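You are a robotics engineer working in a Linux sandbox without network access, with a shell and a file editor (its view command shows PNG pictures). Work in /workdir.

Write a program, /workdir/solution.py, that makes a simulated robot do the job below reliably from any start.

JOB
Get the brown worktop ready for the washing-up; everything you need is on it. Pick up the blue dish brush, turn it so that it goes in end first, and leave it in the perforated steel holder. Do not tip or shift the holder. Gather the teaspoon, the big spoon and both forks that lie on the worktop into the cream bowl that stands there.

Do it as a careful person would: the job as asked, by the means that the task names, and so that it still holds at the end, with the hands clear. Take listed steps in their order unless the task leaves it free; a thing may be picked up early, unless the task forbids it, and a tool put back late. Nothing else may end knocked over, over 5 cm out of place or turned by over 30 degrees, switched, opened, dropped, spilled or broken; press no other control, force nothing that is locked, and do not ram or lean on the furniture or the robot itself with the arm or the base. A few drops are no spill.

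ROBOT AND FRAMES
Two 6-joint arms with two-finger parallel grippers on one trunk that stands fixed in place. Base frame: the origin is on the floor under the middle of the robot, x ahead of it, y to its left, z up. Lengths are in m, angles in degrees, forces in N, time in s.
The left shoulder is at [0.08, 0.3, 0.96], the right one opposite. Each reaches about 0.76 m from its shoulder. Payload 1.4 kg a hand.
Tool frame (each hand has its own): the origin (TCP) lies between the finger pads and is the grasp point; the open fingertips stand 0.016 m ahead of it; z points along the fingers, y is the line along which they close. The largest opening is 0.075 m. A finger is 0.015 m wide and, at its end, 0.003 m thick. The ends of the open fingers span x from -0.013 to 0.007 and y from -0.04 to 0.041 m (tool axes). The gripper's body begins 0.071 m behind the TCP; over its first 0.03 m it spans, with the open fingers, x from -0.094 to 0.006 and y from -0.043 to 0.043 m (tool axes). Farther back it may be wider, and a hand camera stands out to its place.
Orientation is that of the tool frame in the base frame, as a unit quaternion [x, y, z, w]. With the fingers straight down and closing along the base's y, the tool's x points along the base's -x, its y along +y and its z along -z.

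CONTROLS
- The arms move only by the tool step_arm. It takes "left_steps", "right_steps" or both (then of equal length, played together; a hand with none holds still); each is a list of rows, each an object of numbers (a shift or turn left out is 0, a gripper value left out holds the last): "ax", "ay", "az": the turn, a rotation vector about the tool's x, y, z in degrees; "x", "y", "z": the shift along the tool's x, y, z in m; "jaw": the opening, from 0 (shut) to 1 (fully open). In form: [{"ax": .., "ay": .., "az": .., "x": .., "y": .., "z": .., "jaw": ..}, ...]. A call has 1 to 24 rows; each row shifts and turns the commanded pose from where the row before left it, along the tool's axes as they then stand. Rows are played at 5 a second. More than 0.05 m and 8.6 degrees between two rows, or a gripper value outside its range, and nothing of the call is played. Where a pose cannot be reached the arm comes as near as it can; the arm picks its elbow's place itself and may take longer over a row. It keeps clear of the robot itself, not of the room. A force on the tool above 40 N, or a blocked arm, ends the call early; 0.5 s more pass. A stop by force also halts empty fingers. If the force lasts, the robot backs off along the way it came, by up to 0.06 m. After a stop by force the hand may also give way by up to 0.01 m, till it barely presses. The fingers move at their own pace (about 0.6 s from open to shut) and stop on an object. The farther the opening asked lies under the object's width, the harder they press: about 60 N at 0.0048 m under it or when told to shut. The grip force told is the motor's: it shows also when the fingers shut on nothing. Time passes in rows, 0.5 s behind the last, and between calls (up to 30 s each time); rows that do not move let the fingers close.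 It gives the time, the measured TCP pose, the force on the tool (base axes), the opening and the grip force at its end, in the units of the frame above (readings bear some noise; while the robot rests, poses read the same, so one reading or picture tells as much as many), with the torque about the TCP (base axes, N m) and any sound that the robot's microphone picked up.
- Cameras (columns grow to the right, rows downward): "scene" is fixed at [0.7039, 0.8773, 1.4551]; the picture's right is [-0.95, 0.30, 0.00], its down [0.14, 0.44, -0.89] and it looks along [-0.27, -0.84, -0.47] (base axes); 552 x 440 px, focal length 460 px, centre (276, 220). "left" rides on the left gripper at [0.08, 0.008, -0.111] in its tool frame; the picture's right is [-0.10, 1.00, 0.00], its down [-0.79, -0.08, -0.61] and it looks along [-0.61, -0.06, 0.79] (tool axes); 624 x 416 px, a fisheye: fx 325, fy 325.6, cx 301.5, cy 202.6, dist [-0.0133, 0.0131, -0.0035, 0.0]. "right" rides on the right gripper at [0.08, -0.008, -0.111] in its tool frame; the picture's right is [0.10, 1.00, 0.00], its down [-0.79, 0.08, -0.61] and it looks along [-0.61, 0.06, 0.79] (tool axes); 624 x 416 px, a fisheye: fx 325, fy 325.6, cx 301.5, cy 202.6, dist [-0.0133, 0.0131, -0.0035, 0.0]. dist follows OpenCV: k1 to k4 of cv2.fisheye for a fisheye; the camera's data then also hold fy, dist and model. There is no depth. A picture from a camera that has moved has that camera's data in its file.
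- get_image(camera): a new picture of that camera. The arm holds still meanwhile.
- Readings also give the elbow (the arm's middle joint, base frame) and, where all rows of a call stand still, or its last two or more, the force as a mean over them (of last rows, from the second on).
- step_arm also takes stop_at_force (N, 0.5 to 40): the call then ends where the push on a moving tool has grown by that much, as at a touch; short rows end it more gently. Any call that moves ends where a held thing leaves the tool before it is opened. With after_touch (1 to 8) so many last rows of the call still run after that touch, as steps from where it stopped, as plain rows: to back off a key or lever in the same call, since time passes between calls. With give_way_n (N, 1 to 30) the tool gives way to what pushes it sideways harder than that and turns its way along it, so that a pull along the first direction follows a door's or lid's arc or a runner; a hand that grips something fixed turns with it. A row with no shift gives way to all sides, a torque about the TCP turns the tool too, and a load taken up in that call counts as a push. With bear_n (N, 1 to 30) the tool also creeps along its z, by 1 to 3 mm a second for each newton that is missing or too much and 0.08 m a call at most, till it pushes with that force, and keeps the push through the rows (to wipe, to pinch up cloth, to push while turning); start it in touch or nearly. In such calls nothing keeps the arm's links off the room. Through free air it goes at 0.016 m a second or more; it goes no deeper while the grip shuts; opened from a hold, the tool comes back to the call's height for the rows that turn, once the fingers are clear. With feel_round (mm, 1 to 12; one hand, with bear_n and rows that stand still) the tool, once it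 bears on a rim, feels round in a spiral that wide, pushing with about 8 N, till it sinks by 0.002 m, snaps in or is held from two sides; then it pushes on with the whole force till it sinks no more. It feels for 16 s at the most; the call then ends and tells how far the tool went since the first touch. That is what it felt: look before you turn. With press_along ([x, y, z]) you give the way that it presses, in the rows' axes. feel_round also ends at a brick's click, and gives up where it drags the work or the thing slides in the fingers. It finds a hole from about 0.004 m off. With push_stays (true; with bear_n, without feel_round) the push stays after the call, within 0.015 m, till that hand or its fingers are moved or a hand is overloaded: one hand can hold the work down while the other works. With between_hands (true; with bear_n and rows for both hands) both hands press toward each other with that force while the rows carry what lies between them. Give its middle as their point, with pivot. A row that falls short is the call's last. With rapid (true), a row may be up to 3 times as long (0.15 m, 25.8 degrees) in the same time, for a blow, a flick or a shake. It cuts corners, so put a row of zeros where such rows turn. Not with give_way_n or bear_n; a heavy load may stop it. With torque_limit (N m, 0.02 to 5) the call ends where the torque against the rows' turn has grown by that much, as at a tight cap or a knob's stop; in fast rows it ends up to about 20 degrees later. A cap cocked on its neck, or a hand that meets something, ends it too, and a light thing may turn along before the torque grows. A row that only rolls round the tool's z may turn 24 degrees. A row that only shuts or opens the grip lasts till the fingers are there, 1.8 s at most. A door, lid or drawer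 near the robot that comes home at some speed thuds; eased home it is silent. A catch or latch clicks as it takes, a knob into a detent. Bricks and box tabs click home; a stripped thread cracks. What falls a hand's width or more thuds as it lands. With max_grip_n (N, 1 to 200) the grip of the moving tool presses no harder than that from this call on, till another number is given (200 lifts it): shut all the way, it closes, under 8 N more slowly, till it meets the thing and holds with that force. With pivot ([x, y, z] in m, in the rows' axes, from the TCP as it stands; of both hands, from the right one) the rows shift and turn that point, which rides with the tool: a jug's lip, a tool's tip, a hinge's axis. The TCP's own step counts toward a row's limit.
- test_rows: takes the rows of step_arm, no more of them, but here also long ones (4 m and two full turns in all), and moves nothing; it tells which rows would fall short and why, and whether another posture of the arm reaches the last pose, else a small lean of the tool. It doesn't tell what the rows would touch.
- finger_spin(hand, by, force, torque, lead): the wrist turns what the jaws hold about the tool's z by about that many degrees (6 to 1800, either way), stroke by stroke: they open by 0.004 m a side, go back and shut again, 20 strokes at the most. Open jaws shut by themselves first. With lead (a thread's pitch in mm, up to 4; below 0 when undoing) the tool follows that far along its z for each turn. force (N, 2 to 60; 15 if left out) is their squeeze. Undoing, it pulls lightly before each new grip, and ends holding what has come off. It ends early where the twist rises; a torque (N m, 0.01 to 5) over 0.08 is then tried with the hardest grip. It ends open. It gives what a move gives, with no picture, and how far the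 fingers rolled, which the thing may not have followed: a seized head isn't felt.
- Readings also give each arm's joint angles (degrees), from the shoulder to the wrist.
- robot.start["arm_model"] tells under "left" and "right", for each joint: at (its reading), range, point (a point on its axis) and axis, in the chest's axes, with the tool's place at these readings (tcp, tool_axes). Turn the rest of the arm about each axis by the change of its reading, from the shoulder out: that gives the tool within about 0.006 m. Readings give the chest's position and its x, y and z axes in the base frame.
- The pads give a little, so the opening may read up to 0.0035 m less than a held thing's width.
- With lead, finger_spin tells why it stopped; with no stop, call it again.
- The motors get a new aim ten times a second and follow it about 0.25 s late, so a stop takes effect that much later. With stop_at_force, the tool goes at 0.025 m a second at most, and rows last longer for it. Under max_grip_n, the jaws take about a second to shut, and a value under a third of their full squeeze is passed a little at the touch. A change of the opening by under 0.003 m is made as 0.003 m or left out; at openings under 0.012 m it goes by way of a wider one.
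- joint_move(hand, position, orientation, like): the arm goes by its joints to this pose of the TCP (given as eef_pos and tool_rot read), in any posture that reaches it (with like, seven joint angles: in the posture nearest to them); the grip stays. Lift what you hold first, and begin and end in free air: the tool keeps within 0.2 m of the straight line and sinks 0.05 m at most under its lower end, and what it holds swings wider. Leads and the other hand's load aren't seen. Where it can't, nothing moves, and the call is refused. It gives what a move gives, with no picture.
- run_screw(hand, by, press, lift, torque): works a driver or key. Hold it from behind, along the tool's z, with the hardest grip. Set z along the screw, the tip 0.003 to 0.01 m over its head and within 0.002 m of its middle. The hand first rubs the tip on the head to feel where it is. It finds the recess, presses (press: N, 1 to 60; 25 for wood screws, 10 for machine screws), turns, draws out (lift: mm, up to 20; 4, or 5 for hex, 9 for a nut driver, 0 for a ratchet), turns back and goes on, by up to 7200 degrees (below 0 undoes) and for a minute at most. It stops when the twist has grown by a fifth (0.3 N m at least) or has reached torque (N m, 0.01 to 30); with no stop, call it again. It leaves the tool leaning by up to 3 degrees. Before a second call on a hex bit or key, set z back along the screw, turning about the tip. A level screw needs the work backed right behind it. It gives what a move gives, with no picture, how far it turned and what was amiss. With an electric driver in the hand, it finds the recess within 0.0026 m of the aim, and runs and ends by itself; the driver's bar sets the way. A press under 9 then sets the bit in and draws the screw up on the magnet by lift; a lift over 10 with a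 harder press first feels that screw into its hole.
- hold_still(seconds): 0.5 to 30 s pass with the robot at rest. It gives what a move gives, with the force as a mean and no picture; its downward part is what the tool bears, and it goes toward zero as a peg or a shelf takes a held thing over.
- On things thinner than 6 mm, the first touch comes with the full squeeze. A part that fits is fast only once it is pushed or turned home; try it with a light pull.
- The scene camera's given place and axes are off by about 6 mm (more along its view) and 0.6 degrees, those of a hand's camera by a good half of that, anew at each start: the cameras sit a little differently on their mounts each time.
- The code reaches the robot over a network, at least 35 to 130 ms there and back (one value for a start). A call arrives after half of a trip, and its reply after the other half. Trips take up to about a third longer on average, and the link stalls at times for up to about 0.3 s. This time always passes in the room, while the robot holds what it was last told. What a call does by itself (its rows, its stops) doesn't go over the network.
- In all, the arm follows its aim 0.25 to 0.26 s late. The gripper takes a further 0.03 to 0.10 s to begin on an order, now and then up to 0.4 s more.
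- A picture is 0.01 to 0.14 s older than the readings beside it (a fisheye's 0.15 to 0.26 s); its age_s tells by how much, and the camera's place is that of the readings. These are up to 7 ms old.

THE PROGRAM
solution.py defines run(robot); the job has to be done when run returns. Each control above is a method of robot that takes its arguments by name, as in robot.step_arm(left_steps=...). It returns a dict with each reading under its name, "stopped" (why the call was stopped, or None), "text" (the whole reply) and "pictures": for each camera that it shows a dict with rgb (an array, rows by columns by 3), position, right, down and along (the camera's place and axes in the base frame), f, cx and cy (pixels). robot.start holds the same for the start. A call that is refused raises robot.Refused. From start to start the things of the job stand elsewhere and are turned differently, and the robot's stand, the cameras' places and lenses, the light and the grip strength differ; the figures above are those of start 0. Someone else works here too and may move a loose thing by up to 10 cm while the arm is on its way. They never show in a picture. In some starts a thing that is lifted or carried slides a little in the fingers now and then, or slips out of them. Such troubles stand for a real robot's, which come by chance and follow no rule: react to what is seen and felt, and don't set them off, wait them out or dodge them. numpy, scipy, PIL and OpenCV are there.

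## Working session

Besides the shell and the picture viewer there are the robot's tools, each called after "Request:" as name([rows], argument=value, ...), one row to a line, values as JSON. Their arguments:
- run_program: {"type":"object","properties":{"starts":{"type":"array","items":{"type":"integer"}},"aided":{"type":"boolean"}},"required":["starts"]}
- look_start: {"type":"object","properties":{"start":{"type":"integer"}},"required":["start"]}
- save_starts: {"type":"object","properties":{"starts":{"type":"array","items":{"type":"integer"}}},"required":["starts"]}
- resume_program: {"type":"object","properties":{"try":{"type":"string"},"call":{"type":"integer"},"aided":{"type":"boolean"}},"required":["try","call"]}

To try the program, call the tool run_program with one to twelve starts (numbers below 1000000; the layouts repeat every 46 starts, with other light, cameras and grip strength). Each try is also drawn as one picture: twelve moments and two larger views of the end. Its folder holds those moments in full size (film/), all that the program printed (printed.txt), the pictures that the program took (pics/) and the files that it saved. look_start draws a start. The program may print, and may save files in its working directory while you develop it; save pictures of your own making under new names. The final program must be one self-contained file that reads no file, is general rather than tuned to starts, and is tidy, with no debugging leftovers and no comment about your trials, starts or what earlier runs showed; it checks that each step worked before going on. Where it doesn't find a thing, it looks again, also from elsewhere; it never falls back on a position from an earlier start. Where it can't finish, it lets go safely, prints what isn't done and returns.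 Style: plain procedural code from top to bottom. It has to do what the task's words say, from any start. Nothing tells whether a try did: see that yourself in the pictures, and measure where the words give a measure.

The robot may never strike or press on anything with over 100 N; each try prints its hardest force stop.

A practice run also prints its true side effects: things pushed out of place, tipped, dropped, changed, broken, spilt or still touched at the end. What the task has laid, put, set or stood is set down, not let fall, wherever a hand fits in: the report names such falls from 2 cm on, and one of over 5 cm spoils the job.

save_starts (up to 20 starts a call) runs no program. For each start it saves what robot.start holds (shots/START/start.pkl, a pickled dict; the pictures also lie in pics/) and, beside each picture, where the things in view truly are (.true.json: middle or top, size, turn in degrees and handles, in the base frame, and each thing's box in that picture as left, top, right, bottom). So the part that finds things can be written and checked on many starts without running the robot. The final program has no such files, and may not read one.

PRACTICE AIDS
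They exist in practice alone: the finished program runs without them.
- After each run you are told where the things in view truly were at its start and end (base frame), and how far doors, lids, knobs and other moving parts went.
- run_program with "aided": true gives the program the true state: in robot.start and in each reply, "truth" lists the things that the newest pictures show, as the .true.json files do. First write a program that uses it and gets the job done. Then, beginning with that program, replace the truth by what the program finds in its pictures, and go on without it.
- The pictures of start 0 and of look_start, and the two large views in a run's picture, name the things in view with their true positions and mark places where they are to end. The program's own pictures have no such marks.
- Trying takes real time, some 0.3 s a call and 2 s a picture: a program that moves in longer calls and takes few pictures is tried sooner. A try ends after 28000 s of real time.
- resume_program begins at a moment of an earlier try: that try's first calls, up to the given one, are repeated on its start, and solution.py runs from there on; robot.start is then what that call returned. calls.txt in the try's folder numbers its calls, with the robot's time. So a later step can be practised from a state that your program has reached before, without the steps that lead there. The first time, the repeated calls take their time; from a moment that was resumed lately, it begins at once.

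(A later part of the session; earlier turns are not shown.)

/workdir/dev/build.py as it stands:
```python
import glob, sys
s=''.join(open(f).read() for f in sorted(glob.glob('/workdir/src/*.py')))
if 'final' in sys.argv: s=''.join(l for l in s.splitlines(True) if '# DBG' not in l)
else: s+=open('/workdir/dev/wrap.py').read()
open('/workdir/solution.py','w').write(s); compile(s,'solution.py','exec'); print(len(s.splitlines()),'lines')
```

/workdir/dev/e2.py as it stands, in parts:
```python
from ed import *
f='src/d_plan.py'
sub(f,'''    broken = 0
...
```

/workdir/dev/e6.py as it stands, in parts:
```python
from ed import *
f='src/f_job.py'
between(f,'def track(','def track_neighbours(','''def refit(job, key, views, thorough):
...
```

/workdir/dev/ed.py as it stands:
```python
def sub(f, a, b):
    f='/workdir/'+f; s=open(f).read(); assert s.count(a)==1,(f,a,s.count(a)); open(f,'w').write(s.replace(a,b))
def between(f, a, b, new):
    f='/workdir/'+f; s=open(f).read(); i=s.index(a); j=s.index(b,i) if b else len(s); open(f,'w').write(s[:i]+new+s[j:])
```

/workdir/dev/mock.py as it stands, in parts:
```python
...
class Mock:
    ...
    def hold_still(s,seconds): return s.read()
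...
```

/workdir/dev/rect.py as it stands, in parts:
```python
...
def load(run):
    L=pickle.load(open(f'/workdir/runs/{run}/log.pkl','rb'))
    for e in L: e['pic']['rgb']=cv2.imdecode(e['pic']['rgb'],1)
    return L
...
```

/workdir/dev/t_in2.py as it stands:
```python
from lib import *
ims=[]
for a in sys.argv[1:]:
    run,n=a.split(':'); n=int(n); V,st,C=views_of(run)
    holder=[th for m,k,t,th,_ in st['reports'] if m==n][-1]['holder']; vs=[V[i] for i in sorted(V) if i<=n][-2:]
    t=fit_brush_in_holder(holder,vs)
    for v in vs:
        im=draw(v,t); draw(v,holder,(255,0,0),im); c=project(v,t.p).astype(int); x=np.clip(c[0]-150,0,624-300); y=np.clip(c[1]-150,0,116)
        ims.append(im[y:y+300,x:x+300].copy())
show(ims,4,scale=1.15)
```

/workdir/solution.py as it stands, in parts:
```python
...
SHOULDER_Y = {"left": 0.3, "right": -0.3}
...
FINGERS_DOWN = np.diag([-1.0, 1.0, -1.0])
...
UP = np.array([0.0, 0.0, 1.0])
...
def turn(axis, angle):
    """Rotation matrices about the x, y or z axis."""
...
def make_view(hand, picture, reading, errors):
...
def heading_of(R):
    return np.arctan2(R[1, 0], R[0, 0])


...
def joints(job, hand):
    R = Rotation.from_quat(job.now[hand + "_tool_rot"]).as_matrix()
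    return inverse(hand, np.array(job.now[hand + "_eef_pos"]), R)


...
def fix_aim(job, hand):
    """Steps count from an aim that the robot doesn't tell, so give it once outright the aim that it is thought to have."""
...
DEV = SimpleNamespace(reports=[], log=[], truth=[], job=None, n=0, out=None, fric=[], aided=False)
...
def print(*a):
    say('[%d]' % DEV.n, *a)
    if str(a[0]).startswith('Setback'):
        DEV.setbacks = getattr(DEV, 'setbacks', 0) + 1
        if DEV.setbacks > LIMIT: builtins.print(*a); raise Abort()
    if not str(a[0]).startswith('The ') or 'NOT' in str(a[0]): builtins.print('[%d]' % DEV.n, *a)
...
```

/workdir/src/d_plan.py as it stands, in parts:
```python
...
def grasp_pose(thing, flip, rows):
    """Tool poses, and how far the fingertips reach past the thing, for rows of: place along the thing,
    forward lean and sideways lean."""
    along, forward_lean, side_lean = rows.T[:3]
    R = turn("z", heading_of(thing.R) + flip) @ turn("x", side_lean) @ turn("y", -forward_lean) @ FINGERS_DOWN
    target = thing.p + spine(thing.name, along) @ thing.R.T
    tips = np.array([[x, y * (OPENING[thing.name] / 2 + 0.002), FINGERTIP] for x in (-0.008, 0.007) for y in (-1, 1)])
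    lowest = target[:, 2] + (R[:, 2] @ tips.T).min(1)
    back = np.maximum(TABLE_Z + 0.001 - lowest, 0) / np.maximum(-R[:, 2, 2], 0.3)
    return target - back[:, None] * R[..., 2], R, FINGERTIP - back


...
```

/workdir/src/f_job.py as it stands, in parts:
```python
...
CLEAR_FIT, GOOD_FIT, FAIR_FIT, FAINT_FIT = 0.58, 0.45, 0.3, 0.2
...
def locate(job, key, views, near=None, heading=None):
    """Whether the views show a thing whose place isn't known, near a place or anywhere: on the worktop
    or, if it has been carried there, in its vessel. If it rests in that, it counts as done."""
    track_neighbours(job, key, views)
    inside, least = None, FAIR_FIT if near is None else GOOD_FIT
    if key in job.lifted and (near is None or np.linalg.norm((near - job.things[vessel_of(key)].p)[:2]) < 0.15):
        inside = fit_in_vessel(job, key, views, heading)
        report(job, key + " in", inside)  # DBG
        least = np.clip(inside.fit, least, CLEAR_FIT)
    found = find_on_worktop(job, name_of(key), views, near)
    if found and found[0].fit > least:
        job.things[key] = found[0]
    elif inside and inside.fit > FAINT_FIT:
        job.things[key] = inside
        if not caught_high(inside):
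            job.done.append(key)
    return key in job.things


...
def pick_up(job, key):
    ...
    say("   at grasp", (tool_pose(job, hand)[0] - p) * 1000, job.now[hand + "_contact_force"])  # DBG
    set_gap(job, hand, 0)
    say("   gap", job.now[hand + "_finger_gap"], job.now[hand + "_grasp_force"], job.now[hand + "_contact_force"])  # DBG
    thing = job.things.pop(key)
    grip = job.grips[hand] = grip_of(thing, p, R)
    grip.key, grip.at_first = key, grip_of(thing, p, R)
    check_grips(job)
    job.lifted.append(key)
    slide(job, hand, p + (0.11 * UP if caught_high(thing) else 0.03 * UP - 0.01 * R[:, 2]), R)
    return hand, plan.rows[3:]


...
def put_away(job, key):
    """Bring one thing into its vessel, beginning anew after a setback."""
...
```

```bash
cd /workdir && for s in 7 13 10; do echo == $s; sed -n '/WEDGE/,$p' runs/015_start$s/log.txt | cut -c1-150 | head -32; done; cd dev; python3 t_in2.py 015_start7:100 015_start13:109
```

```text
== 7
WEDGE 0.003983713507079465
   lowered [1.71 0.61 4.52] [5.6, 0.6, 3.5]
   [90] let go         0.00/0.00 at [ 646. -197. 1020.] yaw 129 tilt 61 err [10. -8. -5.] true 131.0/66
   [100] brush in       0.25/0.34 at [ 660. -234.  951.] yaw 115 tilt 45 err [ -85. -143.   39.] true -138.0/25
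   [100] brush loose    0.44/0.62 at [752. -94. 868.] yaw -144 tilt 0 err [  7.  -3. -44.] true -138.0/25
[100] aborted
[100] calls 100 real 225 s cpu 40
== 13
WEDGE 0.015847600135513597
   lowered [ 0.23 -3.41 -0.7 ] [-0.4, 0.6, 0.5]
   [98] let go         0.00/0.00 at [ 663. -245. 1013.] yaw -58 tilt 48 err [ -2.   1. -16.] true -56.0/51
   [109] brush in       0.16/0.68 at [ 623. -202.  950.] yaw -98 tilt 43 err [-88.  -1.  87.] true -134.0/100
   [109] brush loose    0.44/0.43 at [ 706. -200.  861.] yaw -123 tilt 99 err [-5.  1. -2.] true -134.0/100
[109] Setback: the brush hasn't come to rest in the holder.
   [118] brush in       0.16/0.38 at [ 614. -155.  957.] yaw 106 tilt 46 err [-97.  46.  94.] true -134.0/100
   [118] brush loose    0.47/0.52 at [ 713. -199.  857.] yaw -130 tilt 147 err [ 2.  2. -6.] true -134.0/100
   [121] brush          0.77/1.00 at [ 713. -193.  857.] yaw -132 tilt 130 err [ 2.  8. -6.] true -134.0/100
   plan brush right 3 [ 0.07  0.86  0.18  3.38 -0.47  0.1  -0.    0.01 -0.04 -0.29  0.    0.03] 0.43 0.0
   [125] brush          0.46/0.94 at [ 724. -192.  860.] yaw -129 tilt 157 err [13.  9. -3.] true -134.0/100
   [125] bowl?          0.17/0.42 at [403. -60.] err [-9. -4.]
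   [129] brush          0.71/1.00 at [ 712. -196.  860.] yaw -132 tilt 131 err [ 1.  5. -3.] true -134.0/100
   plan brush right 3 [ 0.07  0.86  0.18  3.34 -0.47  0.03  0.01  0.   -0.04 -0.32  0.    0.03] 0.3 0.0
   [133] brush          0.48/0.92 at [ 717. -200.  861.] yaw -129 tilt 158 err [ 6.  1. -2.] true -134.0/100
   [136] brush          0.54/0.89 at [ 691. -228.  867.] yaw -125 tilt 172 err [-24. -34.   4.] true -133.0/100
   [140] brush          0.62/0.61 at [ 738. -162.  866.] yaw -121 tilt 172 err [22. 31.  3.] true -132.0/100
   plan brush right 3 [ 0.07  1.07  0.07  2.37 -0.51 -0.12 -0.    0.03 -0.13 -0.27 -0.    0.02] 18.61 0.0
[140] Setback: the brush can't be reached where it lies.
   [143] brush          0.42/1.00 at [ 733. -165.  865.] yaw -123 tilt 162 err [17. 28.  2.] true -132.0/100
   plan brush right 3 [ 0.07  1.05  0.11  2.74 -0.54  0.08 -0.01 -0.01 -0.39 -0.1   0.03  0.01] 13.52 0.0
[143] Setback: the brush can't be reached where it lies.
   [146] brush          0.70/1.00 at [ 717. -193.  864.] yaw -130 tilt 132 err [1. 0. 1.] true -132.0/100
   plan brush right 3 [ 0.07  0.91  0.16  3.31 -0.4  -0.46  0.01  0.01 -0.04 -0.17 -0.01 -0.01] 1.82 0.03
[146] Setback: the brush can't be reached where it lies.
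   [149] brush          0.79/1.00 at [ 718. -191.  863.] yaw -131 tilt 123 err [2. 2. 0.] true -132.0/100
   plan brush right 3 [ 0.07  0.92  0.18  3.4  -0.36 -0.5  -0.    0.   -0.08 -0.29  0.01  0.01] 3.4 0.0
[149] Setback: the brush can't be reached where it lies.
[149] aborted
[149] calls 149 real 817 s cpu 440
== 10
WEDGE 0.01657350203336519
[86] Setback: the right hand doesn't get where it should.
   lowered [-0.11 -0.77  5.34] [2.6, 2.0, 1.6]
   [92] let go         0.00/0.00 at [539. -43. 876.] yaw -56 tilt 19 err [-122.  227. -280.] true 0.0/63
   [104] teaspoon?      0.13/0.14 at [ 391. -219.  857.] yaw -134 tilt 1 err [10. 15.  2.] true -139.0/0
   [104] brush loose    0.89/0.86 at [544. -36. 868.] yaw -55 tilt 0 err [-10.   3.   0.] true -55.0/0
   [107] brush          0.93/1.00 at [545. -35. 868.] yaw -55 tilt 0 err [-9.  4. -0.] true -55.0/0
   plan brush right 0 [ 0.06  0.3   0.25  0.04  0.24 -0.01  0.    0.    0.4   0.12 -0.03 -0.01] 0.0 0.0
   [111] brush          0.79/0.58 at [547. -34. 868.] yaw -56 tilt 0 err [-7.  5.  0.] true -55.0/0
   [114] brush          0.78/0.61 at [554. -43. 868.] yaw -56 tilt 0 err [-0. -4.  0.] true -55.0/0
   at grasp [ 1.23  1.25 -6.22] [-0.4, 1.8, 1.4]
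   gap 0.0192 49.9 [-5.3, -1.0, 0.3]
   [126] holder         0.75/1.00 at [ 623. -271.] err [-4.  1.]
   [126] held before    0.00/0.00 at [ 664. -269. 1140.] yaw 0 tilt 64 err [ 6.  0. -3.] true 1.0/64
   [126] held brush     0.45/1.00 at [ 656. -273. 1135.] yaw 6 tilt 65 err [-2. -4. -8.] true 1.0/64
   place [-0.2   0.29  0.08 -0.01  0.    0.36  0.05 -0.03  0.  ] 0.0 0.013
   lowered [-1.97 -0.45  0.91] [1.8, 0.7, 2.6]
   [134] let go         0.00/0.00 at [ 634. -265.  970.] yaw 1 tilt 62 err [-3. -3. -9.] true -3.0/61
   [145] brush in       0.75/0.75 at [ 645. -262.  950.] yaw 1 tilt 50 err [-5.  1. -7.] true -2.0/49
   [145] brush loose    0.18/0.54 at [ 756. -233.  868.] yaw -161 tilt 0 err [106.  30. -89.] true -2.0/49
[145] aborted
[145] calls 145 real 364 s cpu 61
```

View /workdir/view/a.png

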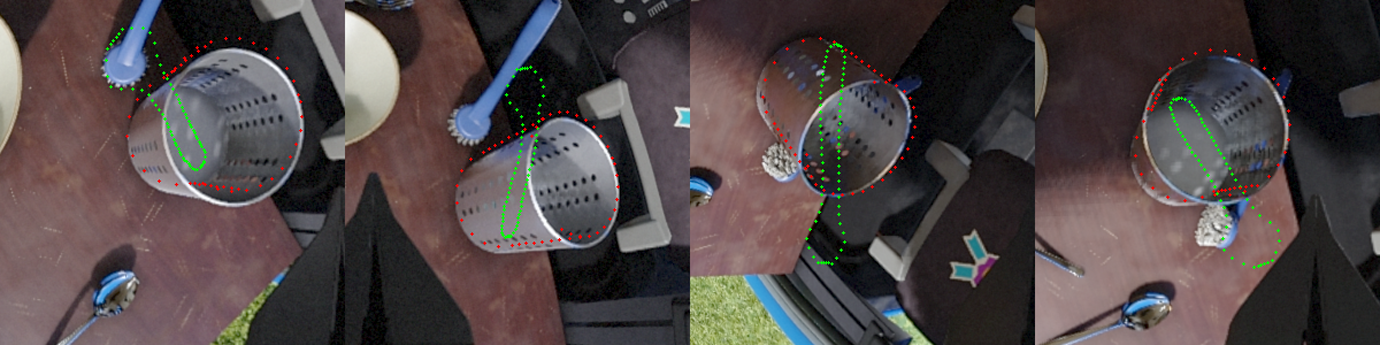

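```bash
cd /workdir/dev && cat > e7.py <<'E'
from ed import *
sub('src/f_job.py','''    elif inside and inside.fit > FAINT_FIT:''','''    elif inside and inside.fit > (FAIR_FIT if key == "brush" else FAINT_FIT):''')
E
python3 e7.py && cat > resume.py <<'E'

def _run(robot):
    st = pickle.load(open('/workdir/runs/%s/state.pkl' % RESUME[0], 'rb')); S0 = pickle.load(open('/workdir/shots/3/start.pkl', 'rb'))
    n, k, t, things, done = [r for r in st['reports'] if r[0] <= RESUME[1]][-1]
    cameras = {hand: make_view(hand, S0['pictures'][hand], S0, st['errors']) for hand in SHOULDER_Y}
    job = SimpleNamespace(robot=robot, now=robot.hold_still(seconds=0.5), errors=st['errors'], cameras=cameras, sags={hand: np.zeros(6) for hand in SHOULDER_Y},
                          aims={}, things=things, last_places={}, grips={}, lifted=['brush'], done=[])
    DEV.job = job
    for hand in SHOULDER_Y:
        job.aims[hand] = joints(job, hand); fix_aim(job, hand)
    job.things.pop('brush', None); job.last_places['brush'] = job.things['holder'].p
    put_away(job, 'brush'); print('done', job.done)
E
cd /workdir && python3 dev/build.py && cat dev/resume.py >> solution.py && echo "RESUME = ('013_start53', 110)" >> solution.py; sed -n '108,113p' runs/013_start53/calls.txt | cut -c1-120
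```

```text
1505 lines
108 206.6 s step_arm
109 207.6 s hold_still
110 207.7 s get_image
111 210.8 s step_arm
112 211.8 s hold_still
113 211.9 s get_image
```

Request:
resume_program(try="013_start53", call=110, aided=true)

```text
start 53: the program ran to its end; ended at 385 s after 91 calls; force stops 0; side effects: cutlery holder was pushed out of place; picture: runs/016_start53/film.png
truly, at the start (base frame, m): dish brush middle [0.631, -0.415, 0.868], turned 174.0 degrees; cutlery holder top [0.694, -0.25, 0.852], turned -82.0 degrees; teaspoon middle [0.416, -0.24, 0.855], turned -140.0 degrees; bowl top [0.507, -0.073, 0.863], turned -91.0 degrees; spoon middle [0.47, -0.335, 0.857], turned 0.0 degrees; fork middle [0.572, 0.058, 0.859], turned -7.0 degrees; fork middle [0.606, 0.28, 0.859], turned 75.0 degrees; salt shaker middle [0.693, 0.39, 0.892], turned -90.0 degrees; cutlery drawer middle [0.54, 0.274, 0.564], slid to 0.0 (shut 0.0, open 0.3); bowl middle [0.507, -0.073, 0.879], turned -91.0 degrees; bowl middle [0.468, -0.021, 0.6], turned -90.0 degrees
truly, at the end (base frame, m): dish brush middle [0.701, -0.183, 0.955], turned 118.0 degrees; cutlery holder top [0.721, -0.202, 0.852], turned -24.0 degrees; teaspoon middle [0.416, -0.24, 0.855], turned -140.0 degrees; bowl top [0.507, -0.073, 0.863], turned -91.0 degrees; spoon middle [0.47, -0.335, 0.857], turned 0.0 degrees; fork middle [0.572, 0.058, 0.859], turned -7.0 degrees; fork middle [0.606, 0.28, 0.859], turned 75.0 degrees; bowl middle [0.507, -0.073, 0.879], turned -91.0 degrees; sliding worktop middle [0.547, -0.16, 0.837], slid to 0.0 (shut 0.0, open 0.305); cutlery holder middle [0.721, -0.202, 0.922], turned -24.0 degrees; rosette sticker middle [0.789, -0.244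, 1.12], turned -90.0 degrees; passenger headrest middle [0.847, -0.253, 1.1], slid to -0.0 (shut 0.0, open 0.06); narrow seat headrest middle [0.848, 0.133, 1.091], slid to -0.0 (shut 0.0, open 0.06)
truly, parts that move: cutlery drawer slides from 0 (shut) to 300 (open) mm: 0 at the start, 0 to 0 on the way, 0 at the end; sliding worktop slides from 0 (shut) to 305 (open) mm: 0 at the start, 0 to 0 on the way, 0 at the end; narrow seat headrest slides from 0 (shut) to 60 (open) mm: -0 at the start, -0 to -0 on the way, -0 at the end; passenger headrest slides from 0 (shut) to 60 (open) mm: -0 at the start, -0 to -0 on the way, -0 at the end
[91] done ['brush']
[91] calls 91 real 258 s cpu 43
```

```bash
cd /workdir && cat runs/016_start53/log.txt | cut -c1-150 | head -50
```

```text
   [12] holder         0.64/0.69 at [ 690. -253.] err [-4. -4.]
   [12] brush in       0.72/0.66 at [ 647. -229.  998.] yaw 149 tilt 24 err [ 3. -6. -1.] true 151.0/24
   [12] brush loose    0.22/0.67 at [ 679. -468.  869.] yaw 128 tilt 0 err [  35. -245. -130.] true 151.0/24
   [15] brush          0.83/1.00 at [ 642. -224.  996.] yaw 153 tilt 30 err [-2. -1. -3.] true 151.0/24
   plan brush right 3 [ 0.07  0.29  0.73  1.76 -0.39 -0.22 -0.01 -0.   -0.17  0.32  0.   -0.03] 0.0 0.0
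   [19] brush          0.63/0.47 at [ 639. -230. 1000.] yaw 153 tilt 24 err [-5. -7.  1.] true 151.0/24
   [22] brush          0.31/0.31 at [ 710. -212.  974.] yaw 68 tilt 42 err [ 66.  11. -25.] true 151.0/24
   [26] brush          0.83/1.00 at [ 644. -225.  995.] yaw 151 tilt 26 err [ 0. -2. -4.] true 151.0/24
   plan brush right 3 [ 0.06  0.5   0.46  1.47 -0.62  0.47 -0.01 -0.01 -0.31  0.14  0.03 -0.01] 0.0 0.0
   [30] brush          0.38/0.42 at [ 655. -239.  982.] yaw 150 tilt 40 err [ 11. -16. -17.] true 151.0/24
   [34] brush          0.84/1.00 at [ 640. -228.  995.] yaw 151 tilt 29 err [-4. -5. -4.] true 151.0/24
   plan brush right 3 [ 0.07  0.18  0.85  1.83 -0.33 -0.02 -0.02  0.01 -0.13  0.36  0.01 -0.03] 0.0 0.0
   [38] brush          0.61/0.44 at [ 644. -231.  996.] yaw 153 tilt 25 err [ 0. -8. -3.] true 151.0/24
   [41] brush          0.52/0.47 at [ 650. -226.  996.] yaw 152 tilt 25 err [ 6. -3. -3.] true 151.0/24
   [41] bowl?          0.10/0.17 at [516. -93.] err [  9. -20.]
   at grasp [-1.32  0.18 -5.91] [2.0, -0.7, 2.7]
   gap 0.0112 57.7 [-6.8, 1.3, 0.1]
   [56] holder         0.65/0.70 at [ 726. -194.] err [5. 8.]
   [56] held before    0.00/0.00 at [ 641. -209. 1129.] yaw 118 tilt 59 err [  2.   6. -17.] true 141.0/41
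   [56] held brush     0.42/1.00 at [ 671. -250. 1122.] yaw 127 tilt 65 err [ 32. -35. -24.] true 141.0/41
   place [ 1.44 -0.53  0.21  0.01  0.02 -0.24  0.18  0.   -0.03] 0.08 0.139
   [65] holder         0.78/1.00 at [ 720. -203.] err [-1. -1.]
   [65] held before    0.00/0.00 at [ 671. -150. 1136.] yaw 145 tilt 76 err [ 33. -30. -29.] true 159.0/47
   [65] held brush     0.49/0.82 at [ 646. -120. 1164.] yaw 149 tilt 71 err [ 8. -0. -1.] true 159.0/47
   place [ 1.62 -0.48  0.3  -0.    0.   -0.16  0.19 -0.01 -0.03] 0.04 0.061
   [75] holder         0.76/1.00 at [ 722. -199.] err [1. 3.]
   [75] held before    0.00/0.00 at [ 662. -159. 1132.] yaw 137 tilt 65 err [ 9. -3. -1.] true 149.0/45
   [75] held brush     0.44/1.00 at [ 667. -155. 1124.] yaw 138 tilt 64 err [14.  1. -9.] true 149.0/45
   place [ 1.66 -0.54  0.35  0.   -0.   -0.26  0.24  0.01 -0.03] 0.01 0.016
   lowered [-0.41  1.55  3.25] [3.2, 0.7, 2.1]
   [81] let go         0.00/0.00 at [ 696. -197.  973.] yaw 126 tilt 67 err [  9.  -1. -12.] true 142.0/59
   [91] brush in       0.48/0.41 at [ 701. -191.  952.] yaw 119 tilt 46 err [ 0. -8. -3.] true 118.0/47
   [91] brush loose    0.21/0.34 at [ 852. -252.  863.] yaw 97 tilt 105 err [151. -69. -92.] true 118.0/47
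[91] done ['brush']
[91] calls 91 real 258 s cpu 43
```

View /workdir/runs/016_start53/film.png

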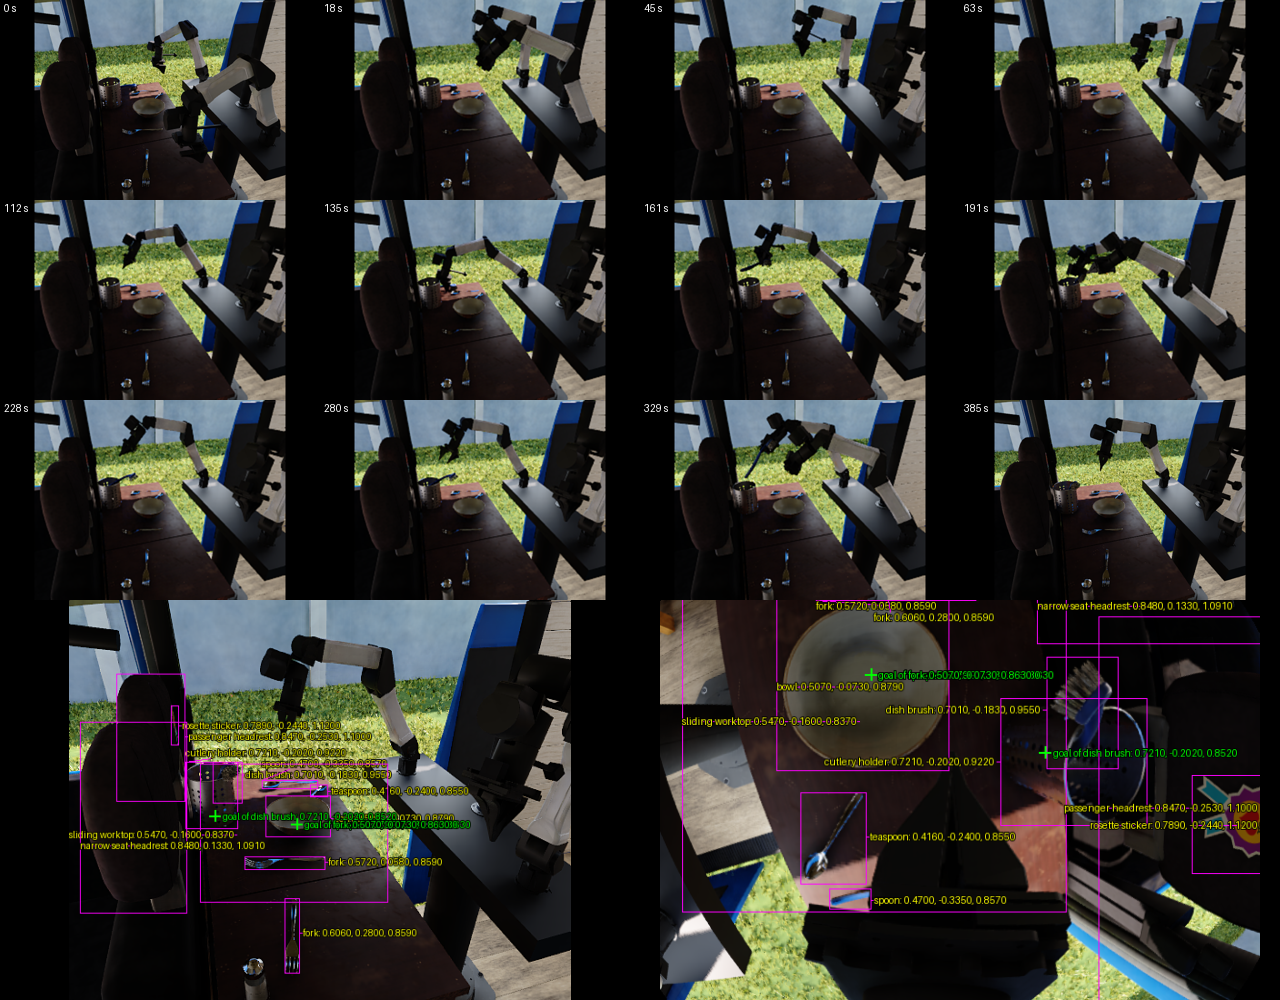

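```bash
cd /workdir/dev && cat > e8.py <<'E'
from ed import *
sub('src/d_plan.py','''    R = turn("z", heading_of(thing.R) + flip) @ turn("x", side_lean) @ turn("y", -forward_lean) @ FINGERS_DOWN
''','''    lengthwise = turn("z", heading_of(thing.R)) @ turn("y", -np.arcsin(thing.R[2, 0])) @ turn("z", flip)
    R = lengthwise @ turn("x", side_lean) @ turn("y", -forward_lean) @ FINGERS_DOWN
''')
sub('src/f_job.py','0.11 * UP if caught_high','0.13 * UP if caught_high')
E
python3 e8.py; cd /workdir && python3 dev/build.py && cat dev/resume.py >> solution.py && echo "RESUME = ('013_start53', 110)" >> solution.py
```

```text
1506 lines
```

Request:
resume_program(try="013_start53", call=110, aided=true)

```text
start 53: the program ran to its end; ended at 429 s after 99 calls; force stops 0; side effects: none; picture: runs/017_start53/film.png
truly, at the start (base frame, m): dish brush middle [0.631, -0.415, 0.868], turned 174.0 degrees; cutlery holder top [0.694, -0.25, 0.852], turned -82.0 degrees; teaspoon middle [0.416, -0.24, 0.855], turned -140.0 degrees; bowl top [0.507, -0.073, 0.863], turned -91.0 degrees; spoon middle [0.47, -0.335, 0.857], turned 0.0 degrees; fork middle [0.572, 0.058, 0.859], turned -7.0 degrees; fork middle [0.606, 0.28, 0.859], turned 75.0 degrees; salt shaker middle [0.693, 0.39, 0.892], turned -90.0 degrees; cutlery drawer middle [0.54, 0.274, 0.564], slid to 0.0 (shut 0.0, open 0.3); bowl middle [0.507, -0.073, 0.879], turned -91.0 degrees; bowl middle [0.468, -0.021, 0.6], turned -90.0 degrees
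truly, at the end (base frame, m): dish brush middle [0.705, -0.262, 0.959], turned -13.0 degrees; cutlery holder top [0.677, -0.27, 0.852], turned -102.0 degrees; teaspoon middle [0.416, -0.24, 0.855], turned -140.0 degrees; bowl top [0.507, -0.073, 0.863], turned -91.0 degrees; spoon middle [0.47, -0.335, 0.857], turned 0.0 degrees; fork middle [0.572, 0.058, 0.859], turned -7.0 degrees; fork middle [0.606, 0.28, 0.859], turned 75.0 degrees; bowl middle [0.507, -0.073, 0.879], turned -91.0 degrees; sliding worktop middle [0.547, -0.16, 0.837], slid to 0.0 (shut 0.0, open 0.305); cutlery holder middle [0.677, -0.27, 0.922], turned -102.0 degrees; rosette sticker middle [0.789, -0.244, 1.12], turned -90.0 degrees; passenger headrest middle [0.847, -0.253, 1.1], slid to -0.0 (shut 0.0, open 0.06)
truly, parts that move: cutlery drawer slides from 0 (shut) to 300 (open) mm: 0 at the start, 0 to 0 on the way, 0 at the end; sliding worktop slides from 0 (shut) to 305 (open) mm: 0 at the start, 0 to 0 on the way, 0 at the end; passenger headrest slides from 0 (shut) to 60 (open) mm: -0 at the start, -0 to -0 on the way, -0 at the end; narrow seat headrest slides from 0 (shut) to 60 (open) mm: -0 at the start, -0 to -0 on the way, -0 at the end
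[99] done ['brush']
[99] calls 99 real 305 s cpu 63
```

```bash
cd /workdir && cat runs/017_start53/log.txt | cut -c1-150 | head -50
```

```text
   [12] holder         0.61/0.69 at [ 690. -251.] err [-4. -1.]
   [12] brush in       0.67/0.63 at [ 644. -229. 1002.] yaw 149 tilt 26 err [ 0. -7.  3.] true 150.0/23
   [12] brush loose    0.21/0.63 at [ 666. -466.  861.] yaw 123 tilt 101 err [  22. -244. -138.] true 150.0/23
   [15] brush          0.82/1.00 at [ 641. -227.  995.] yaw 151 tilt 29 err [-3. -5. -4.] true 150.0/23
   plan brush right 0 [ 0.05 -0.4  -1.08  1.   -0.44  0.28  0.03  0.01  0.09 -0.04 -0.03  0.02] 0.0 0.0
   [20] brush          0.73/0.61 at [ 641. -215. 1003.] yaw 140 tilt 16 err [-3.  7.  4.] true 150.0/23
   [24] brush          0.85/1.00 at [ 640. -230.  996.] yaw 153 tilt 29 err [-4. -8. -3.] true 150.0/23
   plan brush right 0 [ 0.05 -0.15 -1.29  1.   -0.59  0.39  0.02 -0.    0.12 -0.1   0.   -0.01] 0.0 0.0
   [28] brush          0.73/0.58 at [ 635. -208. 1008.] yaw 139 tilt 18 err [-9. 14.  9.] true 150.0/23
   [32] brush          0.83/1.00 at [ 644. -224.  998.] yaw 152 tilt 26 err [ 0. -2. -1.] true 150.0/23
   plan brush right 0 [ 0.05 -0.3  -1.18  0.9  -0.28  0.34  0.02 -0.02  0.12 -0.08 -0.02 -0.02] 0.0 0.0
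   [36] brush          0.73/0.61 at [ 640. -220. 1004.] yaw 141 tilt 16 err [-4.  2.  5.] true 150.0/23
   [40] brush          0.86/1.00 at [ 643. -231.  998.] yaw 152 tilt 26 err [-1. -9. -1.] true 150.0/23
   plan brush right 0 [ 0.07 -0.52 -1.    0.7  -0.98  0.03  0.    0.01 -0.14 -0.25  0.02  0.01] 0.0 0.0
   [44] brush          0.77/0.53 at [ 648. -228.  995.] yaw 157 tilt 29 err [ 4. -6. -4.] true 150.0/23
   [47] brush          0.77/0.56 at [ 649. -228.  996.] yaw 150 tilt 25 err [ 5. -6. -3.] true 150.0/23
   at grasp [ 0.21  1.9  -4.12] [-0.6, -0.9, 1.6]
   gap 0.0133 58.1 [-0.2, 0.5, 1.1]
   [62] holder         0.66/1.00 at [ 677. -262.] err [1. 8.]
   [62] held before    0.00/0.00 at [ 648. -211. 1126.] yaw 135 tilt 93 err [ 21. -12.  -5.] true 104.0/79
   [62] held brush     0.44/1.00 at [ 645. -218. 1124.] yaw 113 tilt 87 err [ 18. -19.  -7.] true 104.0/79
   place [ 0.6  -0.35  0.37  0.    0.    0.14 -0.11 -0.03  0.01] 0.0 0.052
   [72] holder         0.66/1.00 at [ 679. -264.] err [3. 6.]
   [72] held before    0.00/0.00 at [ 643. -213. 1129.] yaw 115 tilt 87 err [ 19. -19.  -7.] true 106.0/79
   [72] held brush     0.58/1.00 at [ 632. -203. 1127.] yaw 101 tilt 84 err [ 8. -9. -9.] true 106.0/79
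   place [ 0.83 -0.22  0.04  0.    0.01  0.29 -0.22 -0.03  0.02] 0.0 0.062
   [81] holder         0.67/1.00 at [ 682. -257.] err [ 6. 13.]
   [81] held before    0.00/0.00 at [ 656. -245. 1151.] yaw 131 tilt 89 err [ 10. -12.  -9.] true 126.0/83
   [81] held brush     0.71/1.00 at [ 658. -243. 1148.] yaw 123 tilt 87 err [ 12. -10. -12.] true 126.0/83
   place [ 0.9  -0.2   0.08 -0.    0.    0.3  -0.2  -0.03  0.01] 0.0 0.014
   lowered [0.35 1.56 3.49] [-2.8, -0.6, 0.1]
   [88] let go         0.00/0.00 at [ 688. -270.  974.] yaw -13 tilt 81 err [  1. -12. -16.] true -7.0/86
   [99] brush in       0.45/0.68 at [ 709. -274.  945.] yaw -20 tilt 52 err [  4. -12. -14.] true -13.0/67
   [99] brush loose    0.18/0.26 at [ 769. -300.  868.] yaw -175 tilt 0 err [ 64. -38. -91.] true -13.0/67
[99] done ['brush']
[99] calls 99 real 305 s cpu 63
```

```bash
cd /workdir && python3 dev/build.py && (timeout 500 python3 dev/mock.py 30 2>&1 | tail -4)
```

```text
1506 lines
[231] calls 231 real 82 s cpu 89
[231] {'brush': 30, 'teaspoon': 11, 'big spoon': 22, 'fork': 23, 'fork2': 23}
```

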